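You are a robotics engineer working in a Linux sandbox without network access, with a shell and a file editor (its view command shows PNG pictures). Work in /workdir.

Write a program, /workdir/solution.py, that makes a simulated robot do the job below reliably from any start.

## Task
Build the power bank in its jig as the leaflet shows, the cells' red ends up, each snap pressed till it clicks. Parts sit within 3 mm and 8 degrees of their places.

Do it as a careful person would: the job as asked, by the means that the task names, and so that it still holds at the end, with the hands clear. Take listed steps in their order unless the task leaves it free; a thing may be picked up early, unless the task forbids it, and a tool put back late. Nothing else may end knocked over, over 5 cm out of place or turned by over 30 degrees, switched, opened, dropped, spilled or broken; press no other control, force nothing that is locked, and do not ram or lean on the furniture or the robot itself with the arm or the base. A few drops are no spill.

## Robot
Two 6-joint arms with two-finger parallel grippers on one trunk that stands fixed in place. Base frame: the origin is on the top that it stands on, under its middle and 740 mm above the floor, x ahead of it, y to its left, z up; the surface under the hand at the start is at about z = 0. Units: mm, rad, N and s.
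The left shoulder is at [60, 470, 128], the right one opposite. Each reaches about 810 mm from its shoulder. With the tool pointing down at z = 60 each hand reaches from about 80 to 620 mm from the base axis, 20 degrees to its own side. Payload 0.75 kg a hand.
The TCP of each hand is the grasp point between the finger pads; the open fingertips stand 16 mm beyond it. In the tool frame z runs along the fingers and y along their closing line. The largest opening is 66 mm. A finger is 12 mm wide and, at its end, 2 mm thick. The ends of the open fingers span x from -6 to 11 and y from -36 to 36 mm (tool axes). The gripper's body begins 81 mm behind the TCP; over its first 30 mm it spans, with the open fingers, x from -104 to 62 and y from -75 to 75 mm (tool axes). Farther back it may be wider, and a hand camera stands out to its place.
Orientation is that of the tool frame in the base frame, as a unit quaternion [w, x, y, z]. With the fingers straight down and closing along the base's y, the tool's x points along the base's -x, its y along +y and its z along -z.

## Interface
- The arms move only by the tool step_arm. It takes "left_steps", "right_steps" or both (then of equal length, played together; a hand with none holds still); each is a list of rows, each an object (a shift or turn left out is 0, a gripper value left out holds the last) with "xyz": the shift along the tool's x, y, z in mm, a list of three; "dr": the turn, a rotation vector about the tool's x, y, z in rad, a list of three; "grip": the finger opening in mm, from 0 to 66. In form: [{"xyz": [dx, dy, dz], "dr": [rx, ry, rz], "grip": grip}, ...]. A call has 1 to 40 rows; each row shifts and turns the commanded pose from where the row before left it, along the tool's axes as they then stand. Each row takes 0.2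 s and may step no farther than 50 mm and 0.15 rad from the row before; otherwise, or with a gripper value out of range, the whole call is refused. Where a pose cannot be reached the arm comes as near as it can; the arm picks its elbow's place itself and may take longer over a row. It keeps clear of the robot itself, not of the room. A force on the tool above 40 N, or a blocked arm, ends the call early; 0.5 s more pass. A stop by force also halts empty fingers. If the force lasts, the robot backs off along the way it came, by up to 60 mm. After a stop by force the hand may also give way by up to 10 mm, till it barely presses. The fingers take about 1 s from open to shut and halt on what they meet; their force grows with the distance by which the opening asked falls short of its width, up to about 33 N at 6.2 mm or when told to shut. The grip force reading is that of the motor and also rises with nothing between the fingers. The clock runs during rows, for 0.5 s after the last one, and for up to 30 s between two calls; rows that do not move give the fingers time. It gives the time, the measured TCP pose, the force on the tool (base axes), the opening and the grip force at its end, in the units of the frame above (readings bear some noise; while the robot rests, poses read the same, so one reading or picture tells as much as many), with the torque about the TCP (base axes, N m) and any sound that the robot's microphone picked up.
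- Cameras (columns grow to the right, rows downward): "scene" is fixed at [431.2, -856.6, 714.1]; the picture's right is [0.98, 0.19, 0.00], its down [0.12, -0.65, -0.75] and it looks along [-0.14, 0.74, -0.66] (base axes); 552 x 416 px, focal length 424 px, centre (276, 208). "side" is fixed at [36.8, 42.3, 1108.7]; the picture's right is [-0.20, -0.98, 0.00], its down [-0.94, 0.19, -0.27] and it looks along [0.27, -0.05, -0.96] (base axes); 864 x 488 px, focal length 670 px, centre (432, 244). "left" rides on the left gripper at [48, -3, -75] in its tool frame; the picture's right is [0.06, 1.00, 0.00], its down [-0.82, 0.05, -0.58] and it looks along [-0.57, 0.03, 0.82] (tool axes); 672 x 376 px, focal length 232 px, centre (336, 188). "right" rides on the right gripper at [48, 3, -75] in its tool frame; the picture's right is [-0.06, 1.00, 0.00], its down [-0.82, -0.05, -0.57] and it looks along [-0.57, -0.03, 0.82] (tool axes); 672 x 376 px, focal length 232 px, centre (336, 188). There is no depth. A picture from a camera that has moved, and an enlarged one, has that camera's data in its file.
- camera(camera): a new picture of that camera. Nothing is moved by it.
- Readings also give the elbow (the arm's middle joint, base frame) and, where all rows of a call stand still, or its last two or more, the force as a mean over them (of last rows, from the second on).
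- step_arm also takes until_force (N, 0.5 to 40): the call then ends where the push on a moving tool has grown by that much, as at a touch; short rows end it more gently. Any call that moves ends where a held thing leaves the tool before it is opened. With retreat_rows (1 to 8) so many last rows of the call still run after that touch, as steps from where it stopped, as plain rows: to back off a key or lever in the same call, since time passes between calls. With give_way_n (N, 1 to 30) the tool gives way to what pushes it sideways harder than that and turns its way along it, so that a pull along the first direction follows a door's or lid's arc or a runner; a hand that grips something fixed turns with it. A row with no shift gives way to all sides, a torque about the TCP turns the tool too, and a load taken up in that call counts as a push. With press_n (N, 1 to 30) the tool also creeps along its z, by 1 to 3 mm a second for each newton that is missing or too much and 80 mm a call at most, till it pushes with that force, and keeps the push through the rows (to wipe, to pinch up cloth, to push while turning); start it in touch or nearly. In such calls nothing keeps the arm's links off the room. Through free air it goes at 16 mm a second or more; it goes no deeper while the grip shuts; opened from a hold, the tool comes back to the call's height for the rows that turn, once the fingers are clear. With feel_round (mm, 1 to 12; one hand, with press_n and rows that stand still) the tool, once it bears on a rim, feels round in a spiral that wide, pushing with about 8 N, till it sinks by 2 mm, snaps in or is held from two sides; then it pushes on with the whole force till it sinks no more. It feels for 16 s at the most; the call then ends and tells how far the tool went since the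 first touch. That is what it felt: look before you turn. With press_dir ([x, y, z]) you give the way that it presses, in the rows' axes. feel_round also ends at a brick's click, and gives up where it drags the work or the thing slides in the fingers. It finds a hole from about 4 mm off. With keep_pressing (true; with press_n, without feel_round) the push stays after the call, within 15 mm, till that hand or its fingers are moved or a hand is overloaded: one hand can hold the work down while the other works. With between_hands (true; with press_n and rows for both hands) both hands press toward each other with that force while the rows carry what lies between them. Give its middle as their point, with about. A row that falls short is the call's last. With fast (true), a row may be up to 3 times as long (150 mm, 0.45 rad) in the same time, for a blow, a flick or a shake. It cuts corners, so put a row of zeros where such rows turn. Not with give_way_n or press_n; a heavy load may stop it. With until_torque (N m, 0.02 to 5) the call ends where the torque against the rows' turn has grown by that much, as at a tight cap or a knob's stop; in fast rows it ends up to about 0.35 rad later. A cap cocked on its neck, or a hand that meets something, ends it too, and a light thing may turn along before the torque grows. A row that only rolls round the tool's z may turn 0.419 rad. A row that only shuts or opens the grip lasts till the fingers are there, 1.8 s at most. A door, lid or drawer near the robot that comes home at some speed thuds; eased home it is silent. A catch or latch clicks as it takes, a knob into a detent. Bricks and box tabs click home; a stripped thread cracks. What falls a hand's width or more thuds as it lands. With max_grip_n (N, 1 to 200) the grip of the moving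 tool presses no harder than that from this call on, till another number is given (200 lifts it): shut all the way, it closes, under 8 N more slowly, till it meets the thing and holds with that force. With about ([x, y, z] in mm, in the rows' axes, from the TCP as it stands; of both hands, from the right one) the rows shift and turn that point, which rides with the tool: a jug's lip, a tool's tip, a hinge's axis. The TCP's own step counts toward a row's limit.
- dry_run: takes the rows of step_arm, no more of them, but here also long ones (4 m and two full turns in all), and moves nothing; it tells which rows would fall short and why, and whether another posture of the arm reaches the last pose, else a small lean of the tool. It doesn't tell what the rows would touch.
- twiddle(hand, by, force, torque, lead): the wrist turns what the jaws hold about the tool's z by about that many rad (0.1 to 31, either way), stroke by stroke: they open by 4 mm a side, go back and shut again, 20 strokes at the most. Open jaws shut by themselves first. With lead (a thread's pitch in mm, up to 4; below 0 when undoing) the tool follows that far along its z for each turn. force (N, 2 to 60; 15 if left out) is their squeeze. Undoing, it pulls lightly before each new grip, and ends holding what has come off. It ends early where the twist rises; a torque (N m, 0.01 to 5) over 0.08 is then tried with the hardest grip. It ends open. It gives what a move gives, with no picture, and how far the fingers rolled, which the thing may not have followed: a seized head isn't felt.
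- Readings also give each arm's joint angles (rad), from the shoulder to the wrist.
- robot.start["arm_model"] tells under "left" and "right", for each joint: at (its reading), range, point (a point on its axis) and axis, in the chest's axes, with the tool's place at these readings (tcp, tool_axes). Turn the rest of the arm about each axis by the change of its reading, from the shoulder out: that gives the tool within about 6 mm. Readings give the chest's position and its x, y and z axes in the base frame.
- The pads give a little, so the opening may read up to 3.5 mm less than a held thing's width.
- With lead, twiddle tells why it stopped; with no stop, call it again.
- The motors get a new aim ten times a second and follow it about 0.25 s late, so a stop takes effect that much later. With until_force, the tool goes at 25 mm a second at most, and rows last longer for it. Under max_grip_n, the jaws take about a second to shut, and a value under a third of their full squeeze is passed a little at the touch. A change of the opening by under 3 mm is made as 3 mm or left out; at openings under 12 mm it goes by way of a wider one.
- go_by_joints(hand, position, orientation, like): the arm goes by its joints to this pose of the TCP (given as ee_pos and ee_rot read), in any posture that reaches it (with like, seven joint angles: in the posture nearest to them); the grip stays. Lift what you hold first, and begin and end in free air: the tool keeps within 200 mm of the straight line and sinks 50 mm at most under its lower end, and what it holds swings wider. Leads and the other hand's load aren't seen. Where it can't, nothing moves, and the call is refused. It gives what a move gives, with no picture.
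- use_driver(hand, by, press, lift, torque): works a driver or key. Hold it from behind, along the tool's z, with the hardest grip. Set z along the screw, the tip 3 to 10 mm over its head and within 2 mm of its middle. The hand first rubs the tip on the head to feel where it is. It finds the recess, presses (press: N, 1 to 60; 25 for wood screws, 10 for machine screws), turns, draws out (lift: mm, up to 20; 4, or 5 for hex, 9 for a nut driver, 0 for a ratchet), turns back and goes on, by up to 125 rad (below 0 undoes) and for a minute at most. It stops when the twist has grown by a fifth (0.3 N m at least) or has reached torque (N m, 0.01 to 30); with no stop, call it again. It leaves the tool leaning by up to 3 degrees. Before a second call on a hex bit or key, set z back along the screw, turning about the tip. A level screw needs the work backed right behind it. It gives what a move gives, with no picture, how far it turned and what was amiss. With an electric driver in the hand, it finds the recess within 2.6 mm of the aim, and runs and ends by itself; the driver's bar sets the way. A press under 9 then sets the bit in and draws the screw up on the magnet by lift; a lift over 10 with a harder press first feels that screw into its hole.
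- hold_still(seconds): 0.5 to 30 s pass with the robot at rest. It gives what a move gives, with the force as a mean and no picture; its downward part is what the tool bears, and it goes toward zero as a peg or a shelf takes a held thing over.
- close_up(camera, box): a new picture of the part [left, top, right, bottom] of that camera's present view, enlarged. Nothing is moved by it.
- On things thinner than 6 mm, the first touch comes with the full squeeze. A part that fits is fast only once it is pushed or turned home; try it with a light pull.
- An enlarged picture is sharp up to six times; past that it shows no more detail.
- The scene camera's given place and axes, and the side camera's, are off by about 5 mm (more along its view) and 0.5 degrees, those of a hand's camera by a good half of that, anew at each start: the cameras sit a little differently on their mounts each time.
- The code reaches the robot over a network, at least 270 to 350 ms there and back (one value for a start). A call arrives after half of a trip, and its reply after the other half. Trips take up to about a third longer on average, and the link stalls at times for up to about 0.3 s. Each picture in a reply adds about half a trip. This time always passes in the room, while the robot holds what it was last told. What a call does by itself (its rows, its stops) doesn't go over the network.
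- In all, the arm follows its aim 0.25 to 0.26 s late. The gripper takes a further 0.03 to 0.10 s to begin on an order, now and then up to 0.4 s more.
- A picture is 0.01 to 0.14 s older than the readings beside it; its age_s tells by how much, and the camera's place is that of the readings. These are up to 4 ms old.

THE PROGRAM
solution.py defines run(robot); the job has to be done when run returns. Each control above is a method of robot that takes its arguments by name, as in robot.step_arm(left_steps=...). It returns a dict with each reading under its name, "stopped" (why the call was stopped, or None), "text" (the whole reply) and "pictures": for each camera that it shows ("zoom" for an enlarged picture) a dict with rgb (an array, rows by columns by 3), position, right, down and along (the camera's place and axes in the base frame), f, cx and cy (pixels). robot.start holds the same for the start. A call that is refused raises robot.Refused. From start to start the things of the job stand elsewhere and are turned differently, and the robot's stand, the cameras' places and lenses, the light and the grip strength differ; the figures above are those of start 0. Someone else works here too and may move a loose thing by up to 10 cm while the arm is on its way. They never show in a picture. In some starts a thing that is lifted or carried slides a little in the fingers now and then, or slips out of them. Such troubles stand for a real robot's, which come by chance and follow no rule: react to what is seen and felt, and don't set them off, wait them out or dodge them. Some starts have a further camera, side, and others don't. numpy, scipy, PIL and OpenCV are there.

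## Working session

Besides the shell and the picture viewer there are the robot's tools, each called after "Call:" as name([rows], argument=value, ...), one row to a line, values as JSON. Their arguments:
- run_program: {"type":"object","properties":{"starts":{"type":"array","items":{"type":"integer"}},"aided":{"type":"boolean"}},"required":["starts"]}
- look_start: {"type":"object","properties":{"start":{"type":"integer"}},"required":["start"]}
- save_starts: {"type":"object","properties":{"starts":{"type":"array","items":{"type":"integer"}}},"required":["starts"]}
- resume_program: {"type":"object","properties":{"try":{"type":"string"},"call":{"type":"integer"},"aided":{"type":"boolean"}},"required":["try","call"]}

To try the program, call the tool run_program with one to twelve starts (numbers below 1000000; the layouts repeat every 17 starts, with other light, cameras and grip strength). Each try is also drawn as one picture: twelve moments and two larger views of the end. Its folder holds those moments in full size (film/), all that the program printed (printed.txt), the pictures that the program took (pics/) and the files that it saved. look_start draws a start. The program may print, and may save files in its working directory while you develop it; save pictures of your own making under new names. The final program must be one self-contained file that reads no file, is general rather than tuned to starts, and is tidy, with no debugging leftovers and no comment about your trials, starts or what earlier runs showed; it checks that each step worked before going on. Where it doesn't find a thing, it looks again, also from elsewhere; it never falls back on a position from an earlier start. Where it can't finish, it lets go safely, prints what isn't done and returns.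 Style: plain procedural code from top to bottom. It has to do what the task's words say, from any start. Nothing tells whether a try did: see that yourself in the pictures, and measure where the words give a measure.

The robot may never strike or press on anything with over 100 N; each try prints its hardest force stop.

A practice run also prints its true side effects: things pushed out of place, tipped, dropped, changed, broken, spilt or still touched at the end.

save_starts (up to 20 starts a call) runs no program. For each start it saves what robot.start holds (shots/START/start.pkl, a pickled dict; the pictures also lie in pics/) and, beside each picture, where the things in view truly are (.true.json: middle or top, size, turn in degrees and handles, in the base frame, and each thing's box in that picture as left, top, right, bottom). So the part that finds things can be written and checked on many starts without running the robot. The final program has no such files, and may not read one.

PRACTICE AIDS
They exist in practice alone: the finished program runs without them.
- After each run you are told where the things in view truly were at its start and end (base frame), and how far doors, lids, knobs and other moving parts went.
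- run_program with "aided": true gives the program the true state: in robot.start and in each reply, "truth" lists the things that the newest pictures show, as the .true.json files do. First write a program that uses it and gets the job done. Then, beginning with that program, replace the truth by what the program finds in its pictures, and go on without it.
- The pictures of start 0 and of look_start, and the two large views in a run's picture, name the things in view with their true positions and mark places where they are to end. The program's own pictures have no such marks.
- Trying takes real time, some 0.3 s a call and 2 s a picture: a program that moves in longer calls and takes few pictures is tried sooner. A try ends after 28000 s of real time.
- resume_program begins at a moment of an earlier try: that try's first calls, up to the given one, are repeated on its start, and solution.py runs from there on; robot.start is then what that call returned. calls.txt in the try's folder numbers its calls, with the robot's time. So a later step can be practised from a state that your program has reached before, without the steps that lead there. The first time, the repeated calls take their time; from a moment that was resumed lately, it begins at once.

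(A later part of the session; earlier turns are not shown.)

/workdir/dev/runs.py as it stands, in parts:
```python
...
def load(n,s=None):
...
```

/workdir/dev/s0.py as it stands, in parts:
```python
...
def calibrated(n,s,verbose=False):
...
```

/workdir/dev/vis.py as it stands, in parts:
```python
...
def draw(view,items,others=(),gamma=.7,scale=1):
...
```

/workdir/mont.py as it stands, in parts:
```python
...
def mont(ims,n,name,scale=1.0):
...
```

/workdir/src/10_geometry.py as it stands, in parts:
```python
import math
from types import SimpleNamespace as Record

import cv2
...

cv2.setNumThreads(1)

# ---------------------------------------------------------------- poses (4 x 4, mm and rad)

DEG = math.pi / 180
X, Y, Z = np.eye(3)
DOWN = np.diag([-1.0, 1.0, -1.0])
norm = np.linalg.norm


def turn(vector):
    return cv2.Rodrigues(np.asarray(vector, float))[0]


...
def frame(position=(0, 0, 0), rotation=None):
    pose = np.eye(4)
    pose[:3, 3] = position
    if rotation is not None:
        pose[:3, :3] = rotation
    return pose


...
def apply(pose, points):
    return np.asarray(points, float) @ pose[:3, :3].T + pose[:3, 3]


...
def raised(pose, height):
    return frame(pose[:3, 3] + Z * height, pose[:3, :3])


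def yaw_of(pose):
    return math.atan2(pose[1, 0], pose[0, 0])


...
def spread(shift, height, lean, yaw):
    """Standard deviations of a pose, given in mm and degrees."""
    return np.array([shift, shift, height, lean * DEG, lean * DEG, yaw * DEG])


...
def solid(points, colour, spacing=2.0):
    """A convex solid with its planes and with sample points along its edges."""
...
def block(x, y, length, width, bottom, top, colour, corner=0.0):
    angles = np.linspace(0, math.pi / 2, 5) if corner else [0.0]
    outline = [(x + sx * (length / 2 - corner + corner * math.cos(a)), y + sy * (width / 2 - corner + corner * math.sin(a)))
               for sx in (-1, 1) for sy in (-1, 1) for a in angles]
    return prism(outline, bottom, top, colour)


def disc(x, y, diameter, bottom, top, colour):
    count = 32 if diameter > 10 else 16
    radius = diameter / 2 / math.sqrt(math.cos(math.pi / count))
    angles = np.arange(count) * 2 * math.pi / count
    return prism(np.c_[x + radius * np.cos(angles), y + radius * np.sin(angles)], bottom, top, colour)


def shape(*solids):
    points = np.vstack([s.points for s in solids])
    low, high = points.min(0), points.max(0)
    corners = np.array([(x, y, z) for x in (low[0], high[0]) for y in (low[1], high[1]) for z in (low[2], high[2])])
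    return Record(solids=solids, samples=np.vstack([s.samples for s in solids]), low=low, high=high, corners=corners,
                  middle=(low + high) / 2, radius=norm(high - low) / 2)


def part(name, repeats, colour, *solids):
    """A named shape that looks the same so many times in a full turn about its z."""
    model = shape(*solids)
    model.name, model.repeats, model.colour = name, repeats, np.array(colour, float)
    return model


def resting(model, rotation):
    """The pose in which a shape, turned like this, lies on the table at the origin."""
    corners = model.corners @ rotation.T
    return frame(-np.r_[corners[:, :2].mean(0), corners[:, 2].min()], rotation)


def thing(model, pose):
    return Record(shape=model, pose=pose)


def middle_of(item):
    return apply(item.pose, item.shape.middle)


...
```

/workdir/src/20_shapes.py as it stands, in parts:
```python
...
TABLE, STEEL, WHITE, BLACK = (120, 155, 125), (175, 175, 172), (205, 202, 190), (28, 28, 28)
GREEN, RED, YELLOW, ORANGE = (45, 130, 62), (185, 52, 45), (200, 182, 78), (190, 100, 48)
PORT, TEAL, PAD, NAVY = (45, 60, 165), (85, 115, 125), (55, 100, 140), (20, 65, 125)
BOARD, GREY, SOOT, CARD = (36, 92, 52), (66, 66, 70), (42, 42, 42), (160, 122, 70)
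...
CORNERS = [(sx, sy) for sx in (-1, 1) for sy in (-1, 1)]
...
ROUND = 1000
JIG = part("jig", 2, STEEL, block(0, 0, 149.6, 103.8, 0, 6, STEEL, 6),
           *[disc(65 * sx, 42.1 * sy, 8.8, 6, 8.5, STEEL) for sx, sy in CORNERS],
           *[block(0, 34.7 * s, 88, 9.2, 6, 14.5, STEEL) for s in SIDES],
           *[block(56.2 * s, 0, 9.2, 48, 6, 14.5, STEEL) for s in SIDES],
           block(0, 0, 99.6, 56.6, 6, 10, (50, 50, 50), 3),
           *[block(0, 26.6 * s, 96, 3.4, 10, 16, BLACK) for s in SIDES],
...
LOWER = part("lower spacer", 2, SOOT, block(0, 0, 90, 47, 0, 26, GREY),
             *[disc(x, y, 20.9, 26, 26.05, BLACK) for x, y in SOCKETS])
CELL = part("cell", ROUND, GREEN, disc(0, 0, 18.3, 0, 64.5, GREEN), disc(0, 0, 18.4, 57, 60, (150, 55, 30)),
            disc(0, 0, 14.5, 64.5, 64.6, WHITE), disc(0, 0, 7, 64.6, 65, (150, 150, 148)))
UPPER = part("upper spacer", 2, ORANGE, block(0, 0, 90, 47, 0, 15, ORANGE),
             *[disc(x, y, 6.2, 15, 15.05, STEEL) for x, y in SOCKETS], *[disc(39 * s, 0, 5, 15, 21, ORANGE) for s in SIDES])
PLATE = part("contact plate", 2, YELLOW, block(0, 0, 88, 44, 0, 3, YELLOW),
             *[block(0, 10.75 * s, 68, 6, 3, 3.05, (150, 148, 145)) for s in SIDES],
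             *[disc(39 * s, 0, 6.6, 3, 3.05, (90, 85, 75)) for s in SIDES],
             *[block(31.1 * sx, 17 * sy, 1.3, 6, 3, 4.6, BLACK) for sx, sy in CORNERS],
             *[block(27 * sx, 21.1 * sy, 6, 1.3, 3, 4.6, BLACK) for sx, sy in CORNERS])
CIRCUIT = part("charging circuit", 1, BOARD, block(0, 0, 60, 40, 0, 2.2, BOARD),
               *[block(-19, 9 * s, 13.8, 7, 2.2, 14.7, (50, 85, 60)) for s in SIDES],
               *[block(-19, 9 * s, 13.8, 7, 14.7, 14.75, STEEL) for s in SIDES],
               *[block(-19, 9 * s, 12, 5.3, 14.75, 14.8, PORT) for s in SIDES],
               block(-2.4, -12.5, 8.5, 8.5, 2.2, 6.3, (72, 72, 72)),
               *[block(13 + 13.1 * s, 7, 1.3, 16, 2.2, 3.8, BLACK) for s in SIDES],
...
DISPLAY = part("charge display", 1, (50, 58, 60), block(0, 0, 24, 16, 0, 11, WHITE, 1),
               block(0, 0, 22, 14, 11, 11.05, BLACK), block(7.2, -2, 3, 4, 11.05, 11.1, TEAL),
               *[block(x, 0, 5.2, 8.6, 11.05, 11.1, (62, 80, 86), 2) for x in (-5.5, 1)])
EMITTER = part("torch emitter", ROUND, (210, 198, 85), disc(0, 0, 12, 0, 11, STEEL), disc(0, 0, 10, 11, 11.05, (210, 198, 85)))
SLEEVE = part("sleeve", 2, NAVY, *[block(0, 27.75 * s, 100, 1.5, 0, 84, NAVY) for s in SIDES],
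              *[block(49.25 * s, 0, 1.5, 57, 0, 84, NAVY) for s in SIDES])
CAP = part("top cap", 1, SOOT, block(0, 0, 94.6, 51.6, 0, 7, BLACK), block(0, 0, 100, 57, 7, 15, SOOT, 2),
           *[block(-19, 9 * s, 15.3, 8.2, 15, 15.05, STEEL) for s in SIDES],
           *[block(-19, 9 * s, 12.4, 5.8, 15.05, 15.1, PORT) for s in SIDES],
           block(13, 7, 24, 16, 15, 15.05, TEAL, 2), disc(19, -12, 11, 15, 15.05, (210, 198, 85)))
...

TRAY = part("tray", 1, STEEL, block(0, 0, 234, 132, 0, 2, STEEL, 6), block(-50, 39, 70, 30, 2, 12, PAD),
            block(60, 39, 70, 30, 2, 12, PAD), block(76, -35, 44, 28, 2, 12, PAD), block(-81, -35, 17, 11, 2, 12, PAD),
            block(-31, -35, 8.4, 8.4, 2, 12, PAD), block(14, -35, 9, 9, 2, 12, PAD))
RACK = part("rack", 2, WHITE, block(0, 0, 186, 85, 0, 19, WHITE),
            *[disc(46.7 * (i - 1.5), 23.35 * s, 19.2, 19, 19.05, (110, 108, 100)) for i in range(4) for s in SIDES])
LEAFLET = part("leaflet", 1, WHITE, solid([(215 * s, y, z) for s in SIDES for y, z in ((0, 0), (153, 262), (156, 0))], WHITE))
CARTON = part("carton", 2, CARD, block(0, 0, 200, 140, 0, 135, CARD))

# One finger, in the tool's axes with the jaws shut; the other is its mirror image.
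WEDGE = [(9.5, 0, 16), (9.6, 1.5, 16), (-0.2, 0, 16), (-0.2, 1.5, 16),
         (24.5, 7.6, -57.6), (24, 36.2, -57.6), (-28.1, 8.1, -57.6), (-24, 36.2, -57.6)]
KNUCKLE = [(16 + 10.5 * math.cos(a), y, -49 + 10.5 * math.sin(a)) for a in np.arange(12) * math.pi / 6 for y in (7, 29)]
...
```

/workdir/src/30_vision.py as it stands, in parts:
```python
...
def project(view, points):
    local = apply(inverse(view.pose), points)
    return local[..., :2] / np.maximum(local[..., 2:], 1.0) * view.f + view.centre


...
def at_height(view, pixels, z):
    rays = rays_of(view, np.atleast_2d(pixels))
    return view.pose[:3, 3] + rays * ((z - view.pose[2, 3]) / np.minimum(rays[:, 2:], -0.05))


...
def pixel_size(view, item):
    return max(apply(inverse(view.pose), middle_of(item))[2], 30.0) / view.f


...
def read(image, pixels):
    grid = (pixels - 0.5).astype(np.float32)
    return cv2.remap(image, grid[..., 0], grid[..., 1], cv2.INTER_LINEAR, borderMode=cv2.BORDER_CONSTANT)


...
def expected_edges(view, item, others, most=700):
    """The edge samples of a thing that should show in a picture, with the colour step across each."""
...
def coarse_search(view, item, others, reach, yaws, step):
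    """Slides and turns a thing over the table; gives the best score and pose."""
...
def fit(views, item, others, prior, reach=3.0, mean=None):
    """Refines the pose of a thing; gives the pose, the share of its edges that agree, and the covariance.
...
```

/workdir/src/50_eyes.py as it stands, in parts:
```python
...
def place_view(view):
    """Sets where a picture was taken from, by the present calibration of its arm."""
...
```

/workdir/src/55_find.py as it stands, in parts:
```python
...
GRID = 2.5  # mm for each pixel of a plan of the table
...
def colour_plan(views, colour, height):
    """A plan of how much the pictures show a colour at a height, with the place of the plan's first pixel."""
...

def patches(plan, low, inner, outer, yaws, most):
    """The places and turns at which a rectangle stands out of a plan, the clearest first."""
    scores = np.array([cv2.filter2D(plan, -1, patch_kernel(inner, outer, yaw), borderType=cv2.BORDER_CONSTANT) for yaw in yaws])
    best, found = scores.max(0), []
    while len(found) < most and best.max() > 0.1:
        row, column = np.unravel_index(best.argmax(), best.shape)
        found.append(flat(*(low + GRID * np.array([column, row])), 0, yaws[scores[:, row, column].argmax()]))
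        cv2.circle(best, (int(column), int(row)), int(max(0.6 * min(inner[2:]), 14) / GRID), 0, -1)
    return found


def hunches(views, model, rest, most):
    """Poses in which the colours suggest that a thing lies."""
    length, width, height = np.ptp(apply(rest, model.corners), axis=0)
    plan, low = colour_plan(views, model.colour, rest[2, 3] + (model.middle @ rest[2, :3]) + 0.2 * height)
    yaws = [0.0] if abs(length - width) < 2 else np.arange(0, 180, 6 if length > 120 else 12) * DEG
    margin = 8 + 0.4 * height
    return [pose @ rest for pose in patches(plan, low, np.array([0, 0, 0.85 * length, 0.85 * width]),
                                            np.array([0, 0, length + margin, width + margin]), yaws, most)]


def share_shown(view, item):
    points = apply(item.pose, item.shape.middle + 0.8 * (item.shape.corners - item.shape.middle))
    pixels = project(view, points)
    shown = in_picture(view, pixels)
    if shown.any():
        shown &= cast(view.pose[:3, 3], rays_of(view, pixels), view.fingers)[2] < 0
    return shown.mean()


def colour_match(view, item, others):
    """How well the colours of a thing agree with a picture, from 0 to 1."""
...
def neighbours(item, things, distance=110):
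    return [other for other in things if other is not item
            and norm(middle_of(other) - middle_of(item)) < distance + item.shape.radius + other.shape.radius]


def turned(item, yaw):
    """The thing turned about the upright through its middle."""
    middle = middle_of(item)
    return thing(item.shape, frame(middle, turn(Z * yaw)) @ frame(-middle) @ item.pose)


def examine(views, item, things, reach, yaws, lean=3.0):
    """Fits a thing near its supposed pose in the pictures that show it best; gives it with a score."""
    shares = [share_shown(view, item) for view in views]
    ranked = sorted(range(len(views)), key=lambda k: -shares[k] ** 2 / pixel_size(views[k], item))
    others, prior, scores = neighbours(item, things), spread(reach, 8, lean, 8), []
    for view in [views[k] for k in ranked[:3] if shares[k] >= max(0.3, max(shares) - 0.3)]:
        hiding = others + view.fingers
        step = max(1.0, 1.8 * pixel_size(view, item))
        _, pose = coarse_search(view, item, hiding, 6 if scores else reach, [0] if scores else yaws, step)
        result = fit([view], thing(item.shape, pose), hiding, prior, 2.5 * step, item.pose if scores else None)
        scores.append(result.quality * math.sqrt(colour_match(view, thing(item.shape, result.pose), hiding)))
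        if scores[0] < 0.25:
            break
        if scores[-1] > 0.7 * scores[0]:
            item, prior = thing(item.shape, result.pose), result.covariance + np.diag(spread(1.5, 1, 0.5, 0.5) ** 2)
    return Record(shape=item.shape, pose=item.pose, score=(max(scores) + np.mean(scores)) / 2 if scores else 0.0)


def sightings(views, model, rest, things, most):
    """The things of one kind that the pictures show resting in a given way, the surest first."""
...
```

```bash
cd /workdir && cat >> dev/s0.py <<'E'
import os
STARTS=[(10,17),(10,18),(10,19),(11,20),(11,21),(10,22)]+[(11,s) for s in (23,24,25,26,27,28,29,30,31,33)]
def cached(n,s):
    f=f'/tmp/cal_{n}_{s}.pkl'
    if not os.path.exists(f):
        A,views,tr,jig=calibrated(n,s)
        for a in A.values(): a.robot=None
        for v in views: v.fingers=None
        pickle.dump((A,views,tr,jig),open(f,'wb'))
    A,views,tr,jig=pickle.load(open(f,'rb'))
    for v in views: place_view(v)
    return A,views,tr,jig
NAMES={'round cell':CELL,'lower cell spacer':LOWER,'upper cell spacer':UPPER,'contact plate':PLATE,'charging circuit':CIRCUIT,'charge display':DISPLAY,'torch emitter':EMITTER,'blue sleeve':SLEEVE,'top cap':CAP,'electronics board':TRAY}
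E
cat > dev/t4.py <<'E'
exec(open('/workdir/dev/s0.py').read())
from multiprocessing import Pool
def f(k): cached(*k)
with Pool(2) as p: p.map(f,STARTS)
def g(k):
    A,views,tr,jig=cached(*k); out=[]; things=[thing(JIG,jig)]; t0=time.process_time()
    for name,model in NAMES.items():
        if model is TRAY: continue
        rest=resting(model,turn(X*math.pi/2) if model is SLEEVE else np.eye(3))
        if model in(PLATE,DISPLAY,EMITTER): rest=raised(rest,12)
        S=sightings(views,model,rest,things,14 if model is CELL else 3)
        T=[t for t in tr if t['name']==name]; used=set(); o=[]
        for t in T:
            d=[norm((middle_of(s)-t['middle'])) for s in S]
            if d and min(d)<12: i=int(np.argmin(d)); used.add(i); o.append('%d/%.0f'%(100*S[i].score,d[i]))
            else: o.append('MISS')
        bad=[S[i].score for i in range(len(S)) if i not in used]
        out.append(','.join(o)+'[%d]'%(100*max(bad+[0])))
    return '%d %s t%.0f'%(k[1],' '.join(out),time.process_time()-t0)
with Pool(2) as p: print('\n'.join(p.map(g,STARTS)))
E
export OPENBLAS_NUM_THREADS=1; time python3 dev/t4.py
```

```text
multiprocessing.pool.RemoteTraceback: 
"""
Traceback (most recent call last):
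  File "/workdir/dev/t4.py", line 10, in g
    if model in(PLATE,DISPLAY,EMITTER): rest=raised(rest,12)
       ^^^^^^^^^^^^^^^^^^^^^^^^^^^^^^^
ValueError: operands could not be broadcast together with shapes (8,3) (64,3) 
"""

The above exception was the direct cause of the following exception:

Traceback (most recent call last):
  File "/workdir/dev/t4.py", line 20, in <module>
    with Pool(2) as p: print('\n'.join(p.map(g,STARTS)))
                                       ~~~~~^^^^^^^^^^
ValueError: operands could not be broadcast together with shapes (8,3) (64,3) 

real	1m14.685s
user	2m26.091s
sys	0m0.913s
```

```bash
cd /workdir && python3 - <<'E'
p='src/10_geometry.py'; s=open(p).read()
s=s.replace("from types import SimpleNamespace as Record\n","")
s=s.replace('''cv2.setNumThreads(1)
''','''cv2.setNumThreads(1)


class Record:
    """A bundle of named values."""

    def __init__(self, **fields):
        vars(self).update(fields)

''')
open(p,'w').write(s)
E
export OPENBLAS_NUM_THREADS=1; time python3 dev/t4.py
```

```text
multiprocessing.pool.RemoteTraceback: 
"""
Traceback (most recent call last):
  File "/workdir/dev/t4.py", line 14, in g
    d=[norm((middle_of(s)-t['middle'])) for s in S]
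                          ~^^^^^^^^^^
KeyError: 'middle'
"""

The above exception was the direct cause of the following exception:

Traceback (most recent call last):
  File "/workdir/dev/t4.py", line 20, in <module>
    with Pool(2) as p: print('\n'.join(p.map(g,STARTS)))
                                       ~~~~~^^^^^^^^^^
KeyError: 'middle'

real	0m4.988s
user	0m7.847s
sys	0m0.755s
```

```bash
cd /workdir && python3 -c "
exec(open('dev/s0.py').read())
A,v,tr,j=cached(11,25); print(tr[0],tr[-1],tr[-3])"
```

```text
{'name': 'round cell', 'centre': [63.0, 92.0, 33.0], 'size': [18.0, 18.0, 65.0], 'yaw': 79.0, 'tilt': 0, 'foot_top_z': [0.0, 65.0]} {'name': 'electronics board', 'centre': [262.0, -286.0, 6.0], 'size': [222.0, 132.0, 12.0], 'yaw': -91.0, 'tilt': 0, 'foot_top_z': [0.0, 12.0]} {'name': 'blue sleeve', 'centre': [421.0, -204.0, 28.0], 'size': [100.0, 57.0, 84.0], 'yaw': -151.0, 'tilt': 90, 'foot_top_z': [0.0, 57.0]}
```

```bash
cd /workdir && sed -i "s/t\['middle'\]/t['centre']/" dev/t4.py; export OPENBLAS_NUM_THREADS=1; time python3 dev/t4.py
```

```text
17 63/2,60/1,61/1,57/2,60/4,MISS,53/4,54/3[62] MISS[20] 73/4[34] 68/3[6] 62/7[8] MISS[23] MISS[24] 21/9[19] MISS[25] t4
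18 MISS,MISS,53/2,58/3,66/3,68/3,70/3,69/4[70] MISS[12] 76/4[21] 64/1[28] 35/2[6] MISS[21] MISS[56] MISS[21] MISS[9] t4
19 MISS,68/6,62/5,MISS,68/6,66/8,69/6,56/4[70] MISS[33] 80/3[44] 64/8[6] MISS[12] MISS[29] MISS[62] 36/9[14] MISS[54] t4
20 MISS,55/3,52/4,47/3,60/4,60/4,MISS,59/3[66] MISS[34] 60/6[15] 65/3[0] 56/4[9] MISS[13] MISS[24] MISS[28] MISS[24] t4
21 59/4,66/4,66/4,MISS,56/5,64/3,60/5,61/3[67] MISS[51] 70/3[11] MISS[4] 38/3[9] MISS[21] MISS[13] MISS[27] MISS[38] t4
22 66/5,58/5,56/9,66/4,59/6,64/7,61/6,60/8[73] MISS[40] 75/4[40] 57/8[60] MISS[12] MISS[22] MISS[43] MISS[28] MISS[34] t4
23 64/4,60/2,50/5,64/3,58/4,53/5,64/4,41/11[63] MISS[19] 80/5[42] 65/1[4] MISS[9] MISS[22] MISS[10] MISS[28] MISS[22] t5
24 MISS,58/8,66/4,65/5,59/4,66/4,60/4,63/4[72] MISS[29] 75/5[40] 63/2[63] 22/6[12] MISS[22] MISS[41] 34/5[24] MISS[24] t4
25 56/4,MISS,59/4,64/4,67/3,62/4,70/5,60/3[67] MISS[8] 67/5[18] 66/4[2] 57/3[8] MISS[21] [62] MISS[48] MISS[12] t5
26 61/5,53/5,MISS,61/4,43/8,57/4,60/4,56/2[61] MISS[22] 73/5[19] 56/2[0] 23/12[7] MISS[22] MISS[49] MISS[32] MISS[18] t5
27 58/3,73/5,46/7,47/6,53/5,66/3,67/2,64/2[74] MISS[29] 84/6[24] 67/3[6] MISS[9] MISS[21] MISS[24] 29/9[29] MISS[31] t5
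28 69/4,60/5,66/4,65/4,71/4,67/3,MISS,68/4[64] MISS[11] 81/6[22] 70/3[3] MISS[11] MISS[22] MISS[24] 40/4[22] MISS[44] t5
29 50/7,46/7,61/5,59/5,64/7,67/6,63/5,69/5[64] MISS[20] 77/6[12] 27/4[63] MISS[9] MISS[24] MISS[22] MISS[33] MISS[20] t5
30 45/6,55/4,67/2,MISS,57/4,MISS,62/4,53/2[69] MISS[14] 73/4[73] 62/2[62] MISS[15] MISS[17] MISS[23] 33/12[23] MISS[13] t4
31 58/4,63/3,53/5,63/3,MISS,61/1,52/3,62/4[64] MISS[23] 78/4[50] 64/3[5] 69/4[70] MISS[22] MISS[24] 27/7[12] MISS[27] t4
33 61/11,68/8,60/6,68/9,62/10,68/10,57/8,51/10[69] MISS[23] 83/9[78] 63/7[0] MISS[12] MISS[23] MISS[59] MISS[27] MISS[36] t4
real	0m35.733s
user	1m8.746s
sys	0m1.187s
```

```bash
cd /workdir && cat > dev/t5.py <<'E'
exec(open('/workdir/dev/s0.py').read())
A,views,tr,jig=cached(11,20)
def true_thing(t):
    m=NAMES[t['name']]; R=turn(Z*t['yaw']*DEG)@turn(X*t['tilt']*DEG)
    return thing(m,frame(t['centre'],R)@frame(-m.middle))
T=[true_thing(t) for t in tr]+[thing(JIG,jig)]
mont([draw(v,T,v.fingers,gamma=.8) for v in [views[k] for k in (0,1,2,3,7,8,9,10)]],2,'view/a.png',1)
E
python3 dev/t5.py
```

```text
(no output)
```

View /workdir/view/a.png

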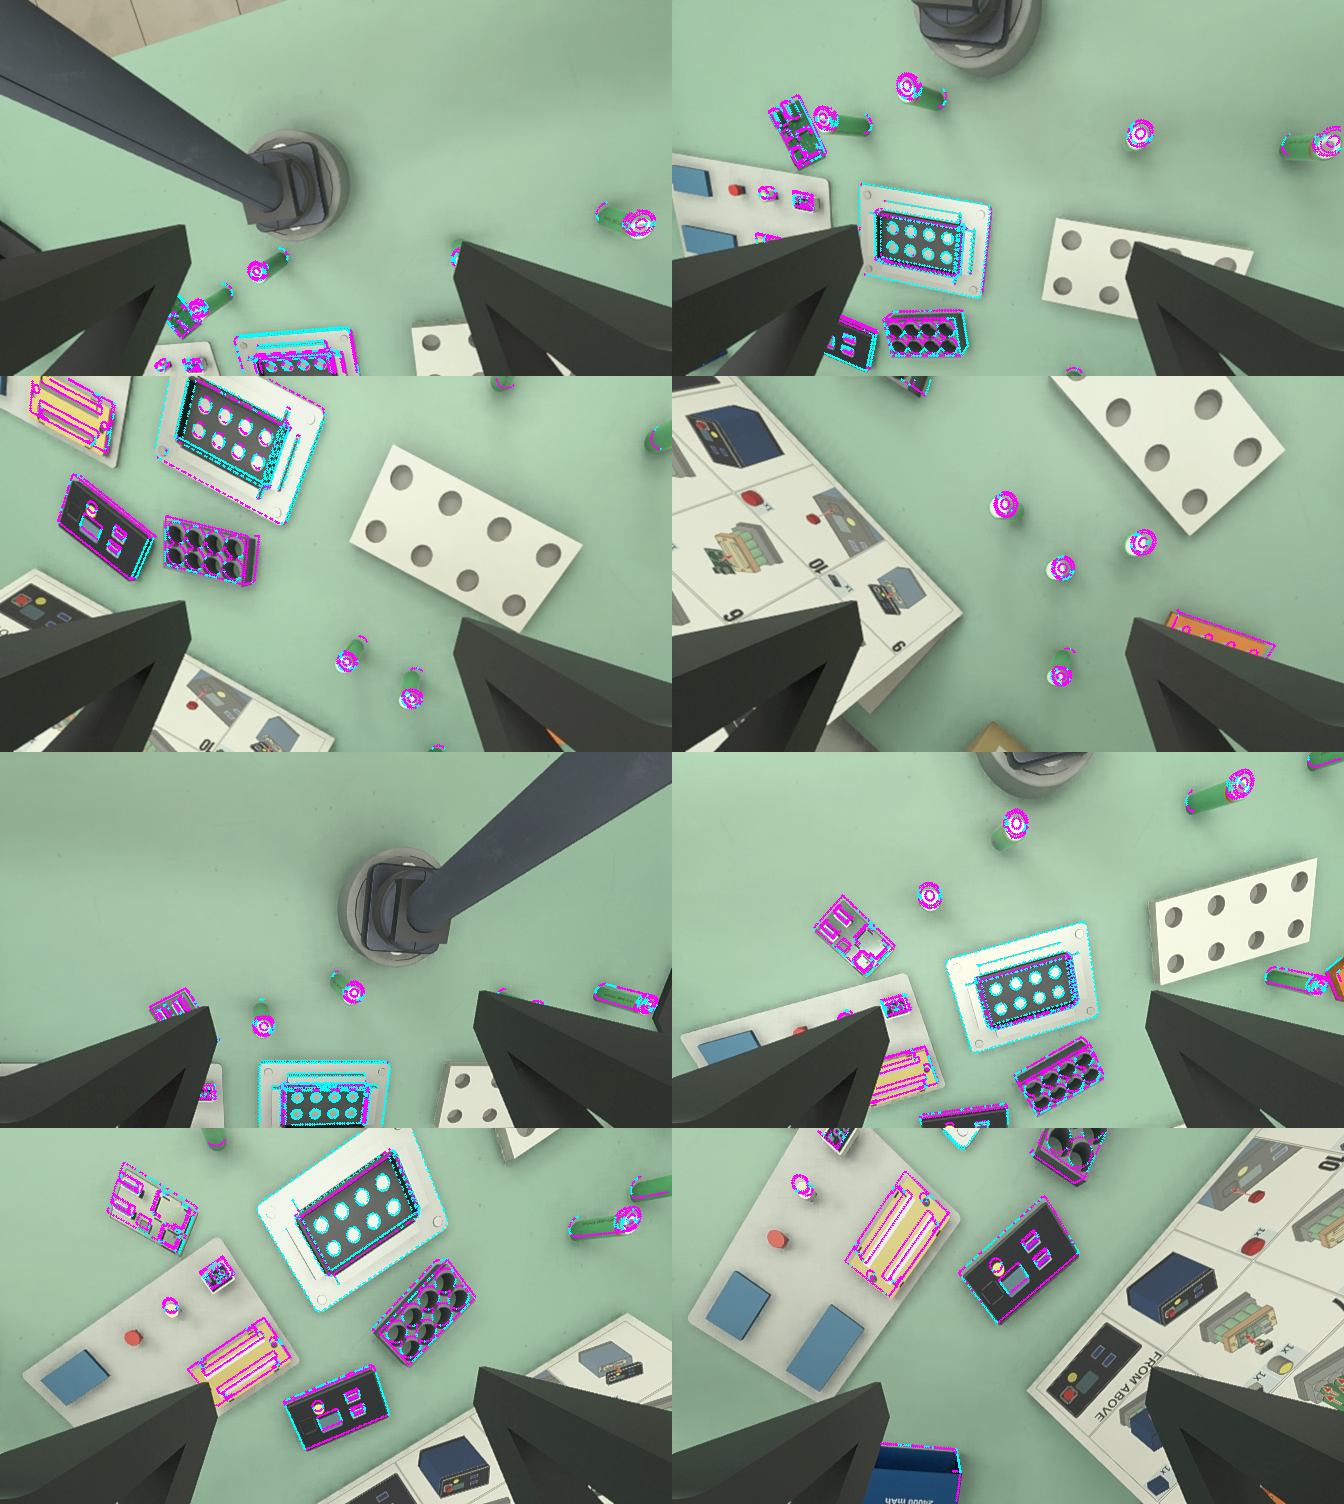

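```bash
cd /workdir && cat > dev/t5.py <<'E'
exec(open('/workdir/dev/s0.py').read())
A,views,tr,jig=cached(11,20)
def ortho(views,height):
    low=np.array([-200,-720]); size=(420,576); st=[]
    for v in views:
        outline=at_height(v,np.array(v.rgb.shape[1::-1])*[(0,0),(1,0),(1,1),(0,1)],height)
        clear=np.ones(v.rgb.shape[:2],np.float32)
        for item in v.fingers:
            for piece in item.shape.solids: cv2.fillConvexPoly(clear,cv2.convexHull(np.round(project(v,apply(item.pose,piece.points))).astype(np.int32)),0)
        W=cv2.getPerspectiveTransform(np.float32(project(v,outline)),np.float32((outline[:,:2]-low)/GRID))
        c=cv2.warpPerspective(cv2.erode(clear,np.ones((9,9))),W,size); im=cv2.warpPerspective(v.rgb,W,size).astype(float); im[c<.99]=np.nan; st.append(im)
    return np.nan_to_num(np.nanmedian(st,0)).astype(np.uint8)
ims=[ortho(views,8)]
for col,h in((SOOT,14),(NAVY,45),(GREEN,45)):
    p,low=colour_plan(views,np.array(col,float),h); ims.append(np.repeat((p*255).astype(np.uint8)[...,None],3,2))
mont([i.transpose(1,0,2)[::-1,::-1] for i in ims],2,'view/a.png',1)
E
python3 dev/t5.py 2>/dev/null
```

```text
(no output)
```

View /workdir/view/a.png

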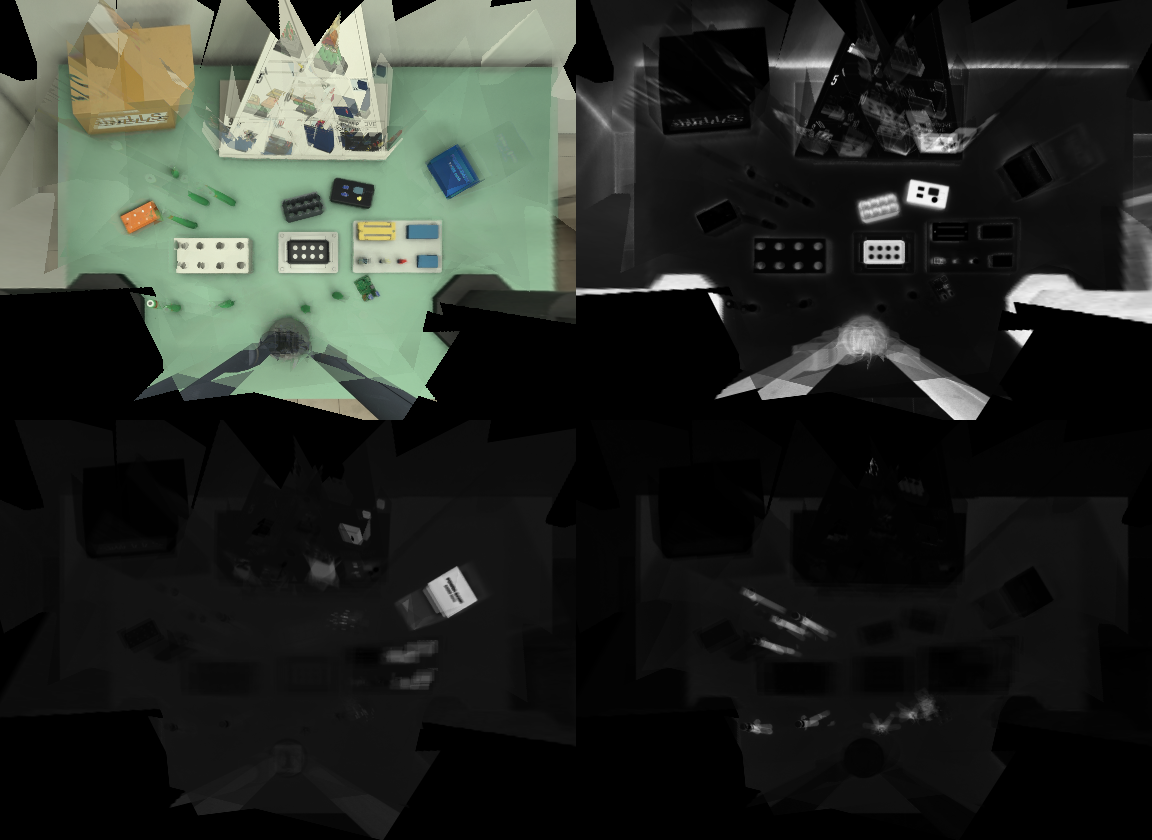

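```bash
cd /workdir && python3 - <<'E'
p='src/20_shapes.py'; s=open(p).read()
a=s.index('TRAY = part'); b=s.index('RACK = part')
s=s[:a]+'''TRAY = part("tray", 1, STEEL, block(0, 0, 222, 132, 0, 2, STEEL, 6), block(-59.6, 36, 74, 34, 2, 12, PAD),
            block(59.5, 36, 78, 36, 2, 12, PAD), block(73, -38, 50, 32, 2, 12, PAD), block(-90.3, -38, 17, 11, 2, 12, PAD),
            block(-40.3, -38, 8.4, 8.4, 2, 12, PAD), block(8, -38, 9, 9, 2, 12, PAD))
'''+s[b:]
s=s.replace('''CARTON = part("carton", 2, CARD, block(0, 0, 200, 140, 0, 135, CARD))
''','''CARTON = part("carton", 2, CARD, block(0, 0, 200, 140, 0, 135, CARD))
ARM_BASE = part("arm base", 1, SOOT, disc(0, 0, 224, 0, 6, SOOT), disc(0, 0, 146, 6, 170, SOOT))
MAST = part("mast", 1, GREY, disc(0, 0, 102, 0, 45, GREY), block(0, 0, 66, 66, 45, 105, GREY),
            solid([(x + 22 * sx, 22 * sy, z) for x, z in ((0, 100), (-255, 800)) for sx, sy in CORNERS], GREY, 20))
''')
open(p,'w').write(s)
p='src/55_find.py'; s=open(p).read()
a=s.index('def hunches'); b=s.index('def share_shown')
s=s[:a]+'''def blank_out(plan, low, things):
    """Clears the parts of a plan that are taken by the given things."""
    for item in things:
        for piece in item.shape.solids:
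            points = apply(item.pose, piece.points)
            if item.shape is LEAFLET:
                points = np.vstack([points, points + 400 * item.pose[:3, 1]])
            if item.shape not in (TRAY, RACK) and points[:, 2].max() > (9 if item.shape in (JIG, ARM_BASE) else 0):
                cv2.fillConvexPoly(plan, cv2.convexHull(np.round((points[:, :2] - low) / GRID).astype(np.int32)), 0)
    return plan


def hunches(views, model, rest, things, most):
    """Poses in which the colours suggest that a thing lies."""
    length, width, height = np.ptp(apply(rest, model.corners), axis=0)
    middle = apply(rest, model.middle)[2]
    marks = [(model.colour, middle + 0.2 * height, np.array([0, 0, length, width]) * 0.85, 8 + 0.4 * height)]
    yaws = [0.0] if abs(length - width) < 2 else np.arange(0, 180, 6 if length > 120 else 12) * DEG
    if model is LEAFLET:
        marks, yaws = [(model.colour, 40, np.array([0, 25, 420, 50]), 40)], np.arange(-130, -49, 3) * DEG
    if model is CELL and height > 60:
        marks.append((np.array(WHITE, float), middle + height / 2, np.array([0, 0, 12, 12]), 8))
    poses = []
    for colour, level, inner, margin in marks:
        plan, low = colour_plan(views, colour, level)
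        outer = inner / 0.85 + [0, 0, margin, margin]
        poses += patches(plan, blank_out(np.ones_like(plan), low, things), low, inner, outer, yaws, most)
    return [pose @ (np.eye(4) if model is LEAFLET else rest) for pose in poses]


'''+s[b:]
s=s.replace("def patches(plan, low, inner, outer, yaws, most):","def patches(plan, free, low, inner, outer, yaws, most):")
s=s.replace("best, found = scores.max(0), []","best, found = scores.max(0) * free, []")
s=s.replace("while len(found) < most and best.max() > 0.1:","while len(found) < most and best.max() > 0.06:")
a=s.index('def examine')
s=s[:a]+'''def judge(view, item, others, reach, yaws, prior):
    """Searches one picture near a supposed pose; gives the fit with a score from 0 to 1."""
    others, step = others + view.fingers, max(1.0, 1.8 * pixel_size(view, item), reach / 12)
    _, pose = coarse_search(view, item, others, reach, yaws, step)
    result = fit([view], thing(item.shape, pose), others, prior, 2.5 * step, item.pose)
    result.score = result.quality * math.sqrt(colour_match(view, thing(item.shape, result.pose), others))
    return result


def examine(views, item, things, reach, yaws, lean=3.0):
    """Fits a thing near its supposed pose in the pictures that show it best; gives it with a score."""
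    shares = [share_shown(view, item) for view in views]
    ranked = sorted(range(len(views)), key=lambda k: -shares[k] ** 2 / pixel_size(views[k], item))
    views = [views[k] for k in ranked[:4] if shares[k] >= max(0.3, max(shares) - 0.4)]
    others = neighbours(item, things)
    results = [judge(view, item, others, reach, yaws, spread(reach, 8, lean, 10)) for view in views]
    if not results:
        return Record(shape=item.shape, pose=item.pose, score=0.0)
    first = int(np.argmax([result.score for result in results]))
    best, scores = results[first], [results[first].score]
    for view in views[:first] + views[first + 1:] if best.score > 0.25 else []:
        result = judge(view, thing(item.shape, best.pose), others, 8, [0], best.covariance + np.diag(spread(1.5, 1, 0.5, 0.5) ** 2))
        scores.append(result.score)
        if result.score > 0.7 * scores[0]:
            best = result
    return Record(shape=item.shape, pose=best.pose, score=(max(scores) + np.mean(scores)) / 2)


def sightings(views, model, rest, things, most):
    """The things of one kind that the pictures show resting in a given way, the surest first."""
    upright = abs(rest[2, 2]) > 0.7
    halves = [0] if model is LEAFLET or (model.repeats > 1 and upright) else [0, math.pi]
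    yaws = [0] if model.repeats == ROUND and upright else np.array([-8, -4, 0, 4, 8]) * DEG
    found = []
    for pose in hunches(views, model, rest, things, most):
        item = thing(model, pose)
        if all(norm(middle_of(item) - middle_of(other)) > 14 for other in found if other.score > 0.5):
            reach = 40 if model.radius > 100 else 22 if model is CELL and upright else 14
            found.append(max((examine(views, turned(item, half), things, reach, yaws) for half in halves), key=lambda s: s.score))
    found.sort(key=lambda s: -s.score)
    return [item for k, item in enumerate(found) if all(norm(middle_of(item) - middle_of(other)) > 16 for other in found[:k])]
'''
open(p,'w').write(s)
p='src/52_calibrate.py'; s=open(p).read()
s=s.replace("patches(plan, low, np","patches(plan, 1, low, np")
open(p,'w').write(s)
E
cat > dev/t5.py <<'E'
exec(open('/workdir/dev/s0.py').read())
from multiprocessing import Pool
def g(k):
    A,views,tr,jig=cached(*k); out=[]; t0=time.process_time()
    things=[thing(JIG,jig),thing(MAST,np.eye(4))]+[thing(ARM_BASE,frame(a.points[1]*[1,1,0])) for a in A.values()]; F=[]
    for m in (LEAFLET,CARTON,RACK,TRAY):
        S=sightings(views,m,resting(m,np.eye(3)),things,2)
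        out.append(' '.join('%d(%d %d %d %d)'%(100*s.score,*s.pose[:3,3],yaw_of(s.pose)/DEG) for s in S[:1])+'[%d]'%(100*S[1].score if len(S)>1 else 0)); things+=S[:1]; F+=S[:1]
    pickle.dump([(f.shape.name,f.pose) for f in F],open('/tmp/fx%d.pkl'%k[1],'wb'))
    if k[1]==20: mont([draw(v,F,v.fingers,gamma=.8) for v in [views[k] for k in (2,3,4,5,10,11)]],2,'view/a.png',.8)
    return '%d %s t%.0f'%(k[1],' '.join(out),time.process_time()-t0)
with Pool(2) as p: print('\n'.join(p.map(g,STARTS)))
E
export OPENBLAS_NUM_THREADS=1; python3 dev/t5.py
```

```text
17 0(612 -87 0 -60)[0] 58(658 398 2 5)[52] 83(249 131 5 90)[28] 50(312 -333 -4 -83)[13] t4
18 30(652 -57 0 -55)[0] 46(663 304 5 5)[24] 82(255 134 5 90)[0] 48(276 -353 1 -89)[20] t4
19 56(593 60 -3 -92)[0] 59(680 447 0 99)[54] 82(299 229 2 89)[27] 18(628 -698 1 179)[12] t3
20 0(795 462 0 -91)[0] 49(626 360 -2 5)[42] 30(215 -241 2 90)[4] 10(220 650 -1 0)[8] t3
21 0(632 75 0 -82)[0] 54(726 457 2 4)[35] 86(308 281 4 89)[27] 57(321 -206 1 -86)[18] t3
22 0(684 100 0 -130)[0] 27(704 367 1 63)[23] 87(298 183 5 89)[28] 38(218 -262 2 -116)[11] t3
23 0(672 -87 0 -51)[0] 28(706 371 0 59)[16] 87(308 180 3 89)[30] 43(247 -312 3 -82)[10] t4
24 0(555 -50 0 -60)[0] 57(614 365 2 4)[55] 36(728 -181 0 8)[29] 50(227 -274 3 -89)[21] t4
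25 0(615 -65 0 -64)[0] 57(667 364 0 5)[52] 87(249 180 3 90)[28] 46(259 -287 0 -90)[18] t4
26 0(770 -497 0 -82)[0] 41(665 498 1 4)[36] 36(251 -197 2 89)[11] 34(280 -226 0 -90)[17] t3
27 0(632 -40 0 -82)[0] 64(718 437 0 4)[57] 69(261 171 8 113)[26] 39(334 -322 0 -90)[21] t3
28 23(704 152 0 -137)[0] 48(723 359 -1 5)[17] 86(307 179 3 89)[32] 52(332 -277 2 -90)[5] t4
29 72(568 -53 -2 -88)[0] 59(721 442 0 5)[55] 82(309 178 3 90)[36] 40(333 -275 2 -90)[11] t4
30 0(670 -52 0 -58)[0] 45(668 402 -6 4)[24] 85(258 131 4 89)[0] 17(726 -157 3 60)[14] t3
31 0(795 -482 0 -88)[0] 39(615 367 -2 5)[33] 14(732 -163 -3 12)[11] 15(768 -620 0 -89)[6] t3
33 0(700 130 0 -97)[0] 50(646 528 -2 94)[43] 81(262 326 1 89)[27] 8(244 369 1 89)[5] t3
```

View /workdir/view/a.png

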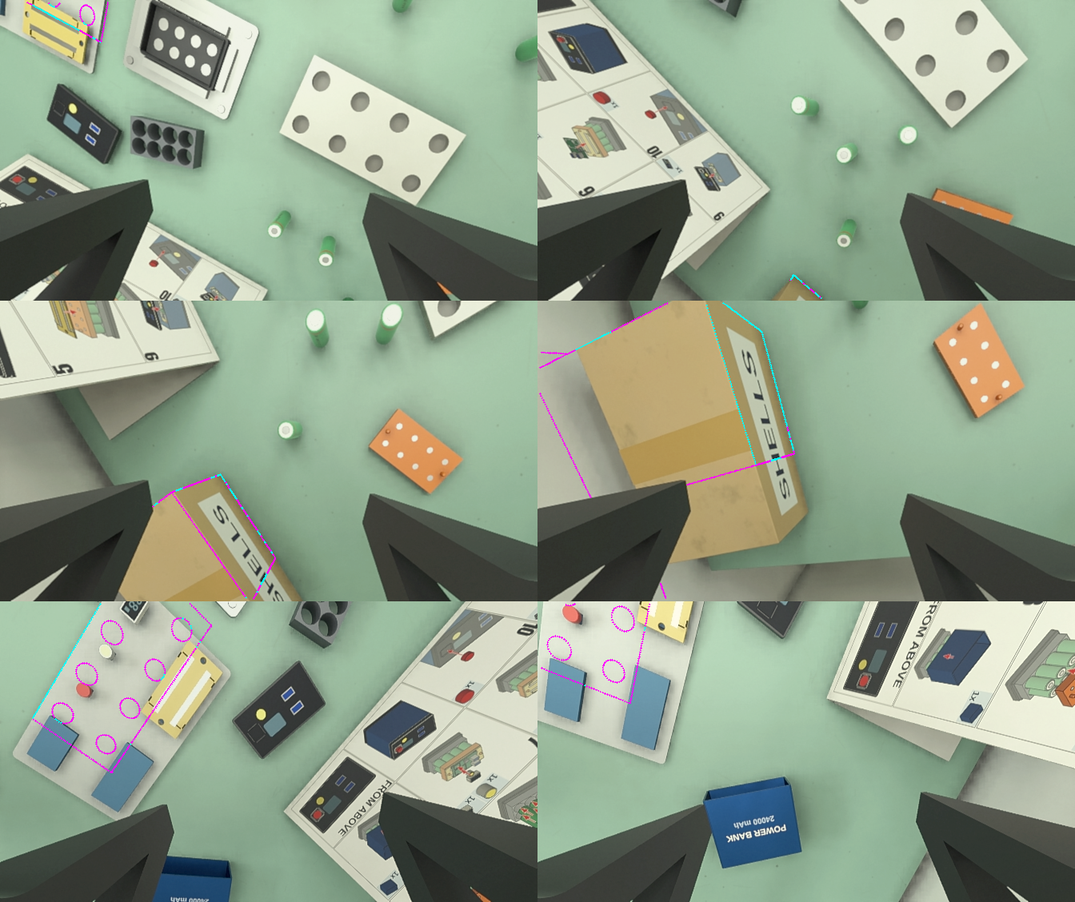

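```bash
cd /workdir && cat > dev/t6.py <<'E'
exec(open('/workdir/dev/s0.py').read())
for k,init in (((11,20),(600,400,95)),((11,25),(640,400,95)),((10,17),(640,430,95))):
    A,views,tr,jig=cached(*k)
    C=part('c',2,CARD,block(0,0,210,150,0,135,CARD))
    best=None
    for pose in hunches(views,C,np.eye(4),[],2):
        r=fit(views,thing(C,pose),[],spread(30,.1,.01,10),25); r=fit(views,thing(C,r.pose),[],spread(30,.1,.01,10),10)
        if best is None or r.support>best.support: best=r
    vs=[v for v in views if expected_edges(v,thing(C,best.pose),v.fingers) is not None]
    print(k,best.pose[:3,3],yaw_of(best.pose)/DEG,best.quality,len(vs))
    # size search
    def sc(p):
        C=part('c',2,CARD,block(0,0,p[0],p[1],0,p[2],CARD)); r=fit(vs,thing(C,best.pose),[],spread(30,.1,.01,10),14); return r.support,r.pose,C
    p=np.array([210,150,135.]); b=sc(p)
    for st in (10,10,5,3):
        for a in range(3):
            for s in (-1,1):
                q=p.copy(); q[a]+=s*st; c=sc(q)
                if c[0]>b[0]: b=c;p=q;best.pose=c[1]
    print(p,b[0],b[1][:3,3])
mont([draw(v,[thing(b[2],b[1])],v.fingers,gamma=.8) for v in vs][:4],2,'view/a.png',.7)
E
python3 dev/t6.py
```

```text
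(11, 20) [622.08 433.84  -0.  ] 5.0313468729314 0.3838353349080426 4
[217. 178. 135.] 144.00101674605696 [625.18 419.71  -0.04]
(11, 25) [661.53 443.64   0.  ] 4.17685033607233 0.433558850278669 4
[197. 168. 132.] 129.63921538021424 [657.15 425.34   0.02]
(10, 17) [660.14 392.48  -0.01] 5.690998051721598 0.41198949598480905 4
[202. 175. 130.] 141.60279907694493 [660.24 378.57  -0.06]
```

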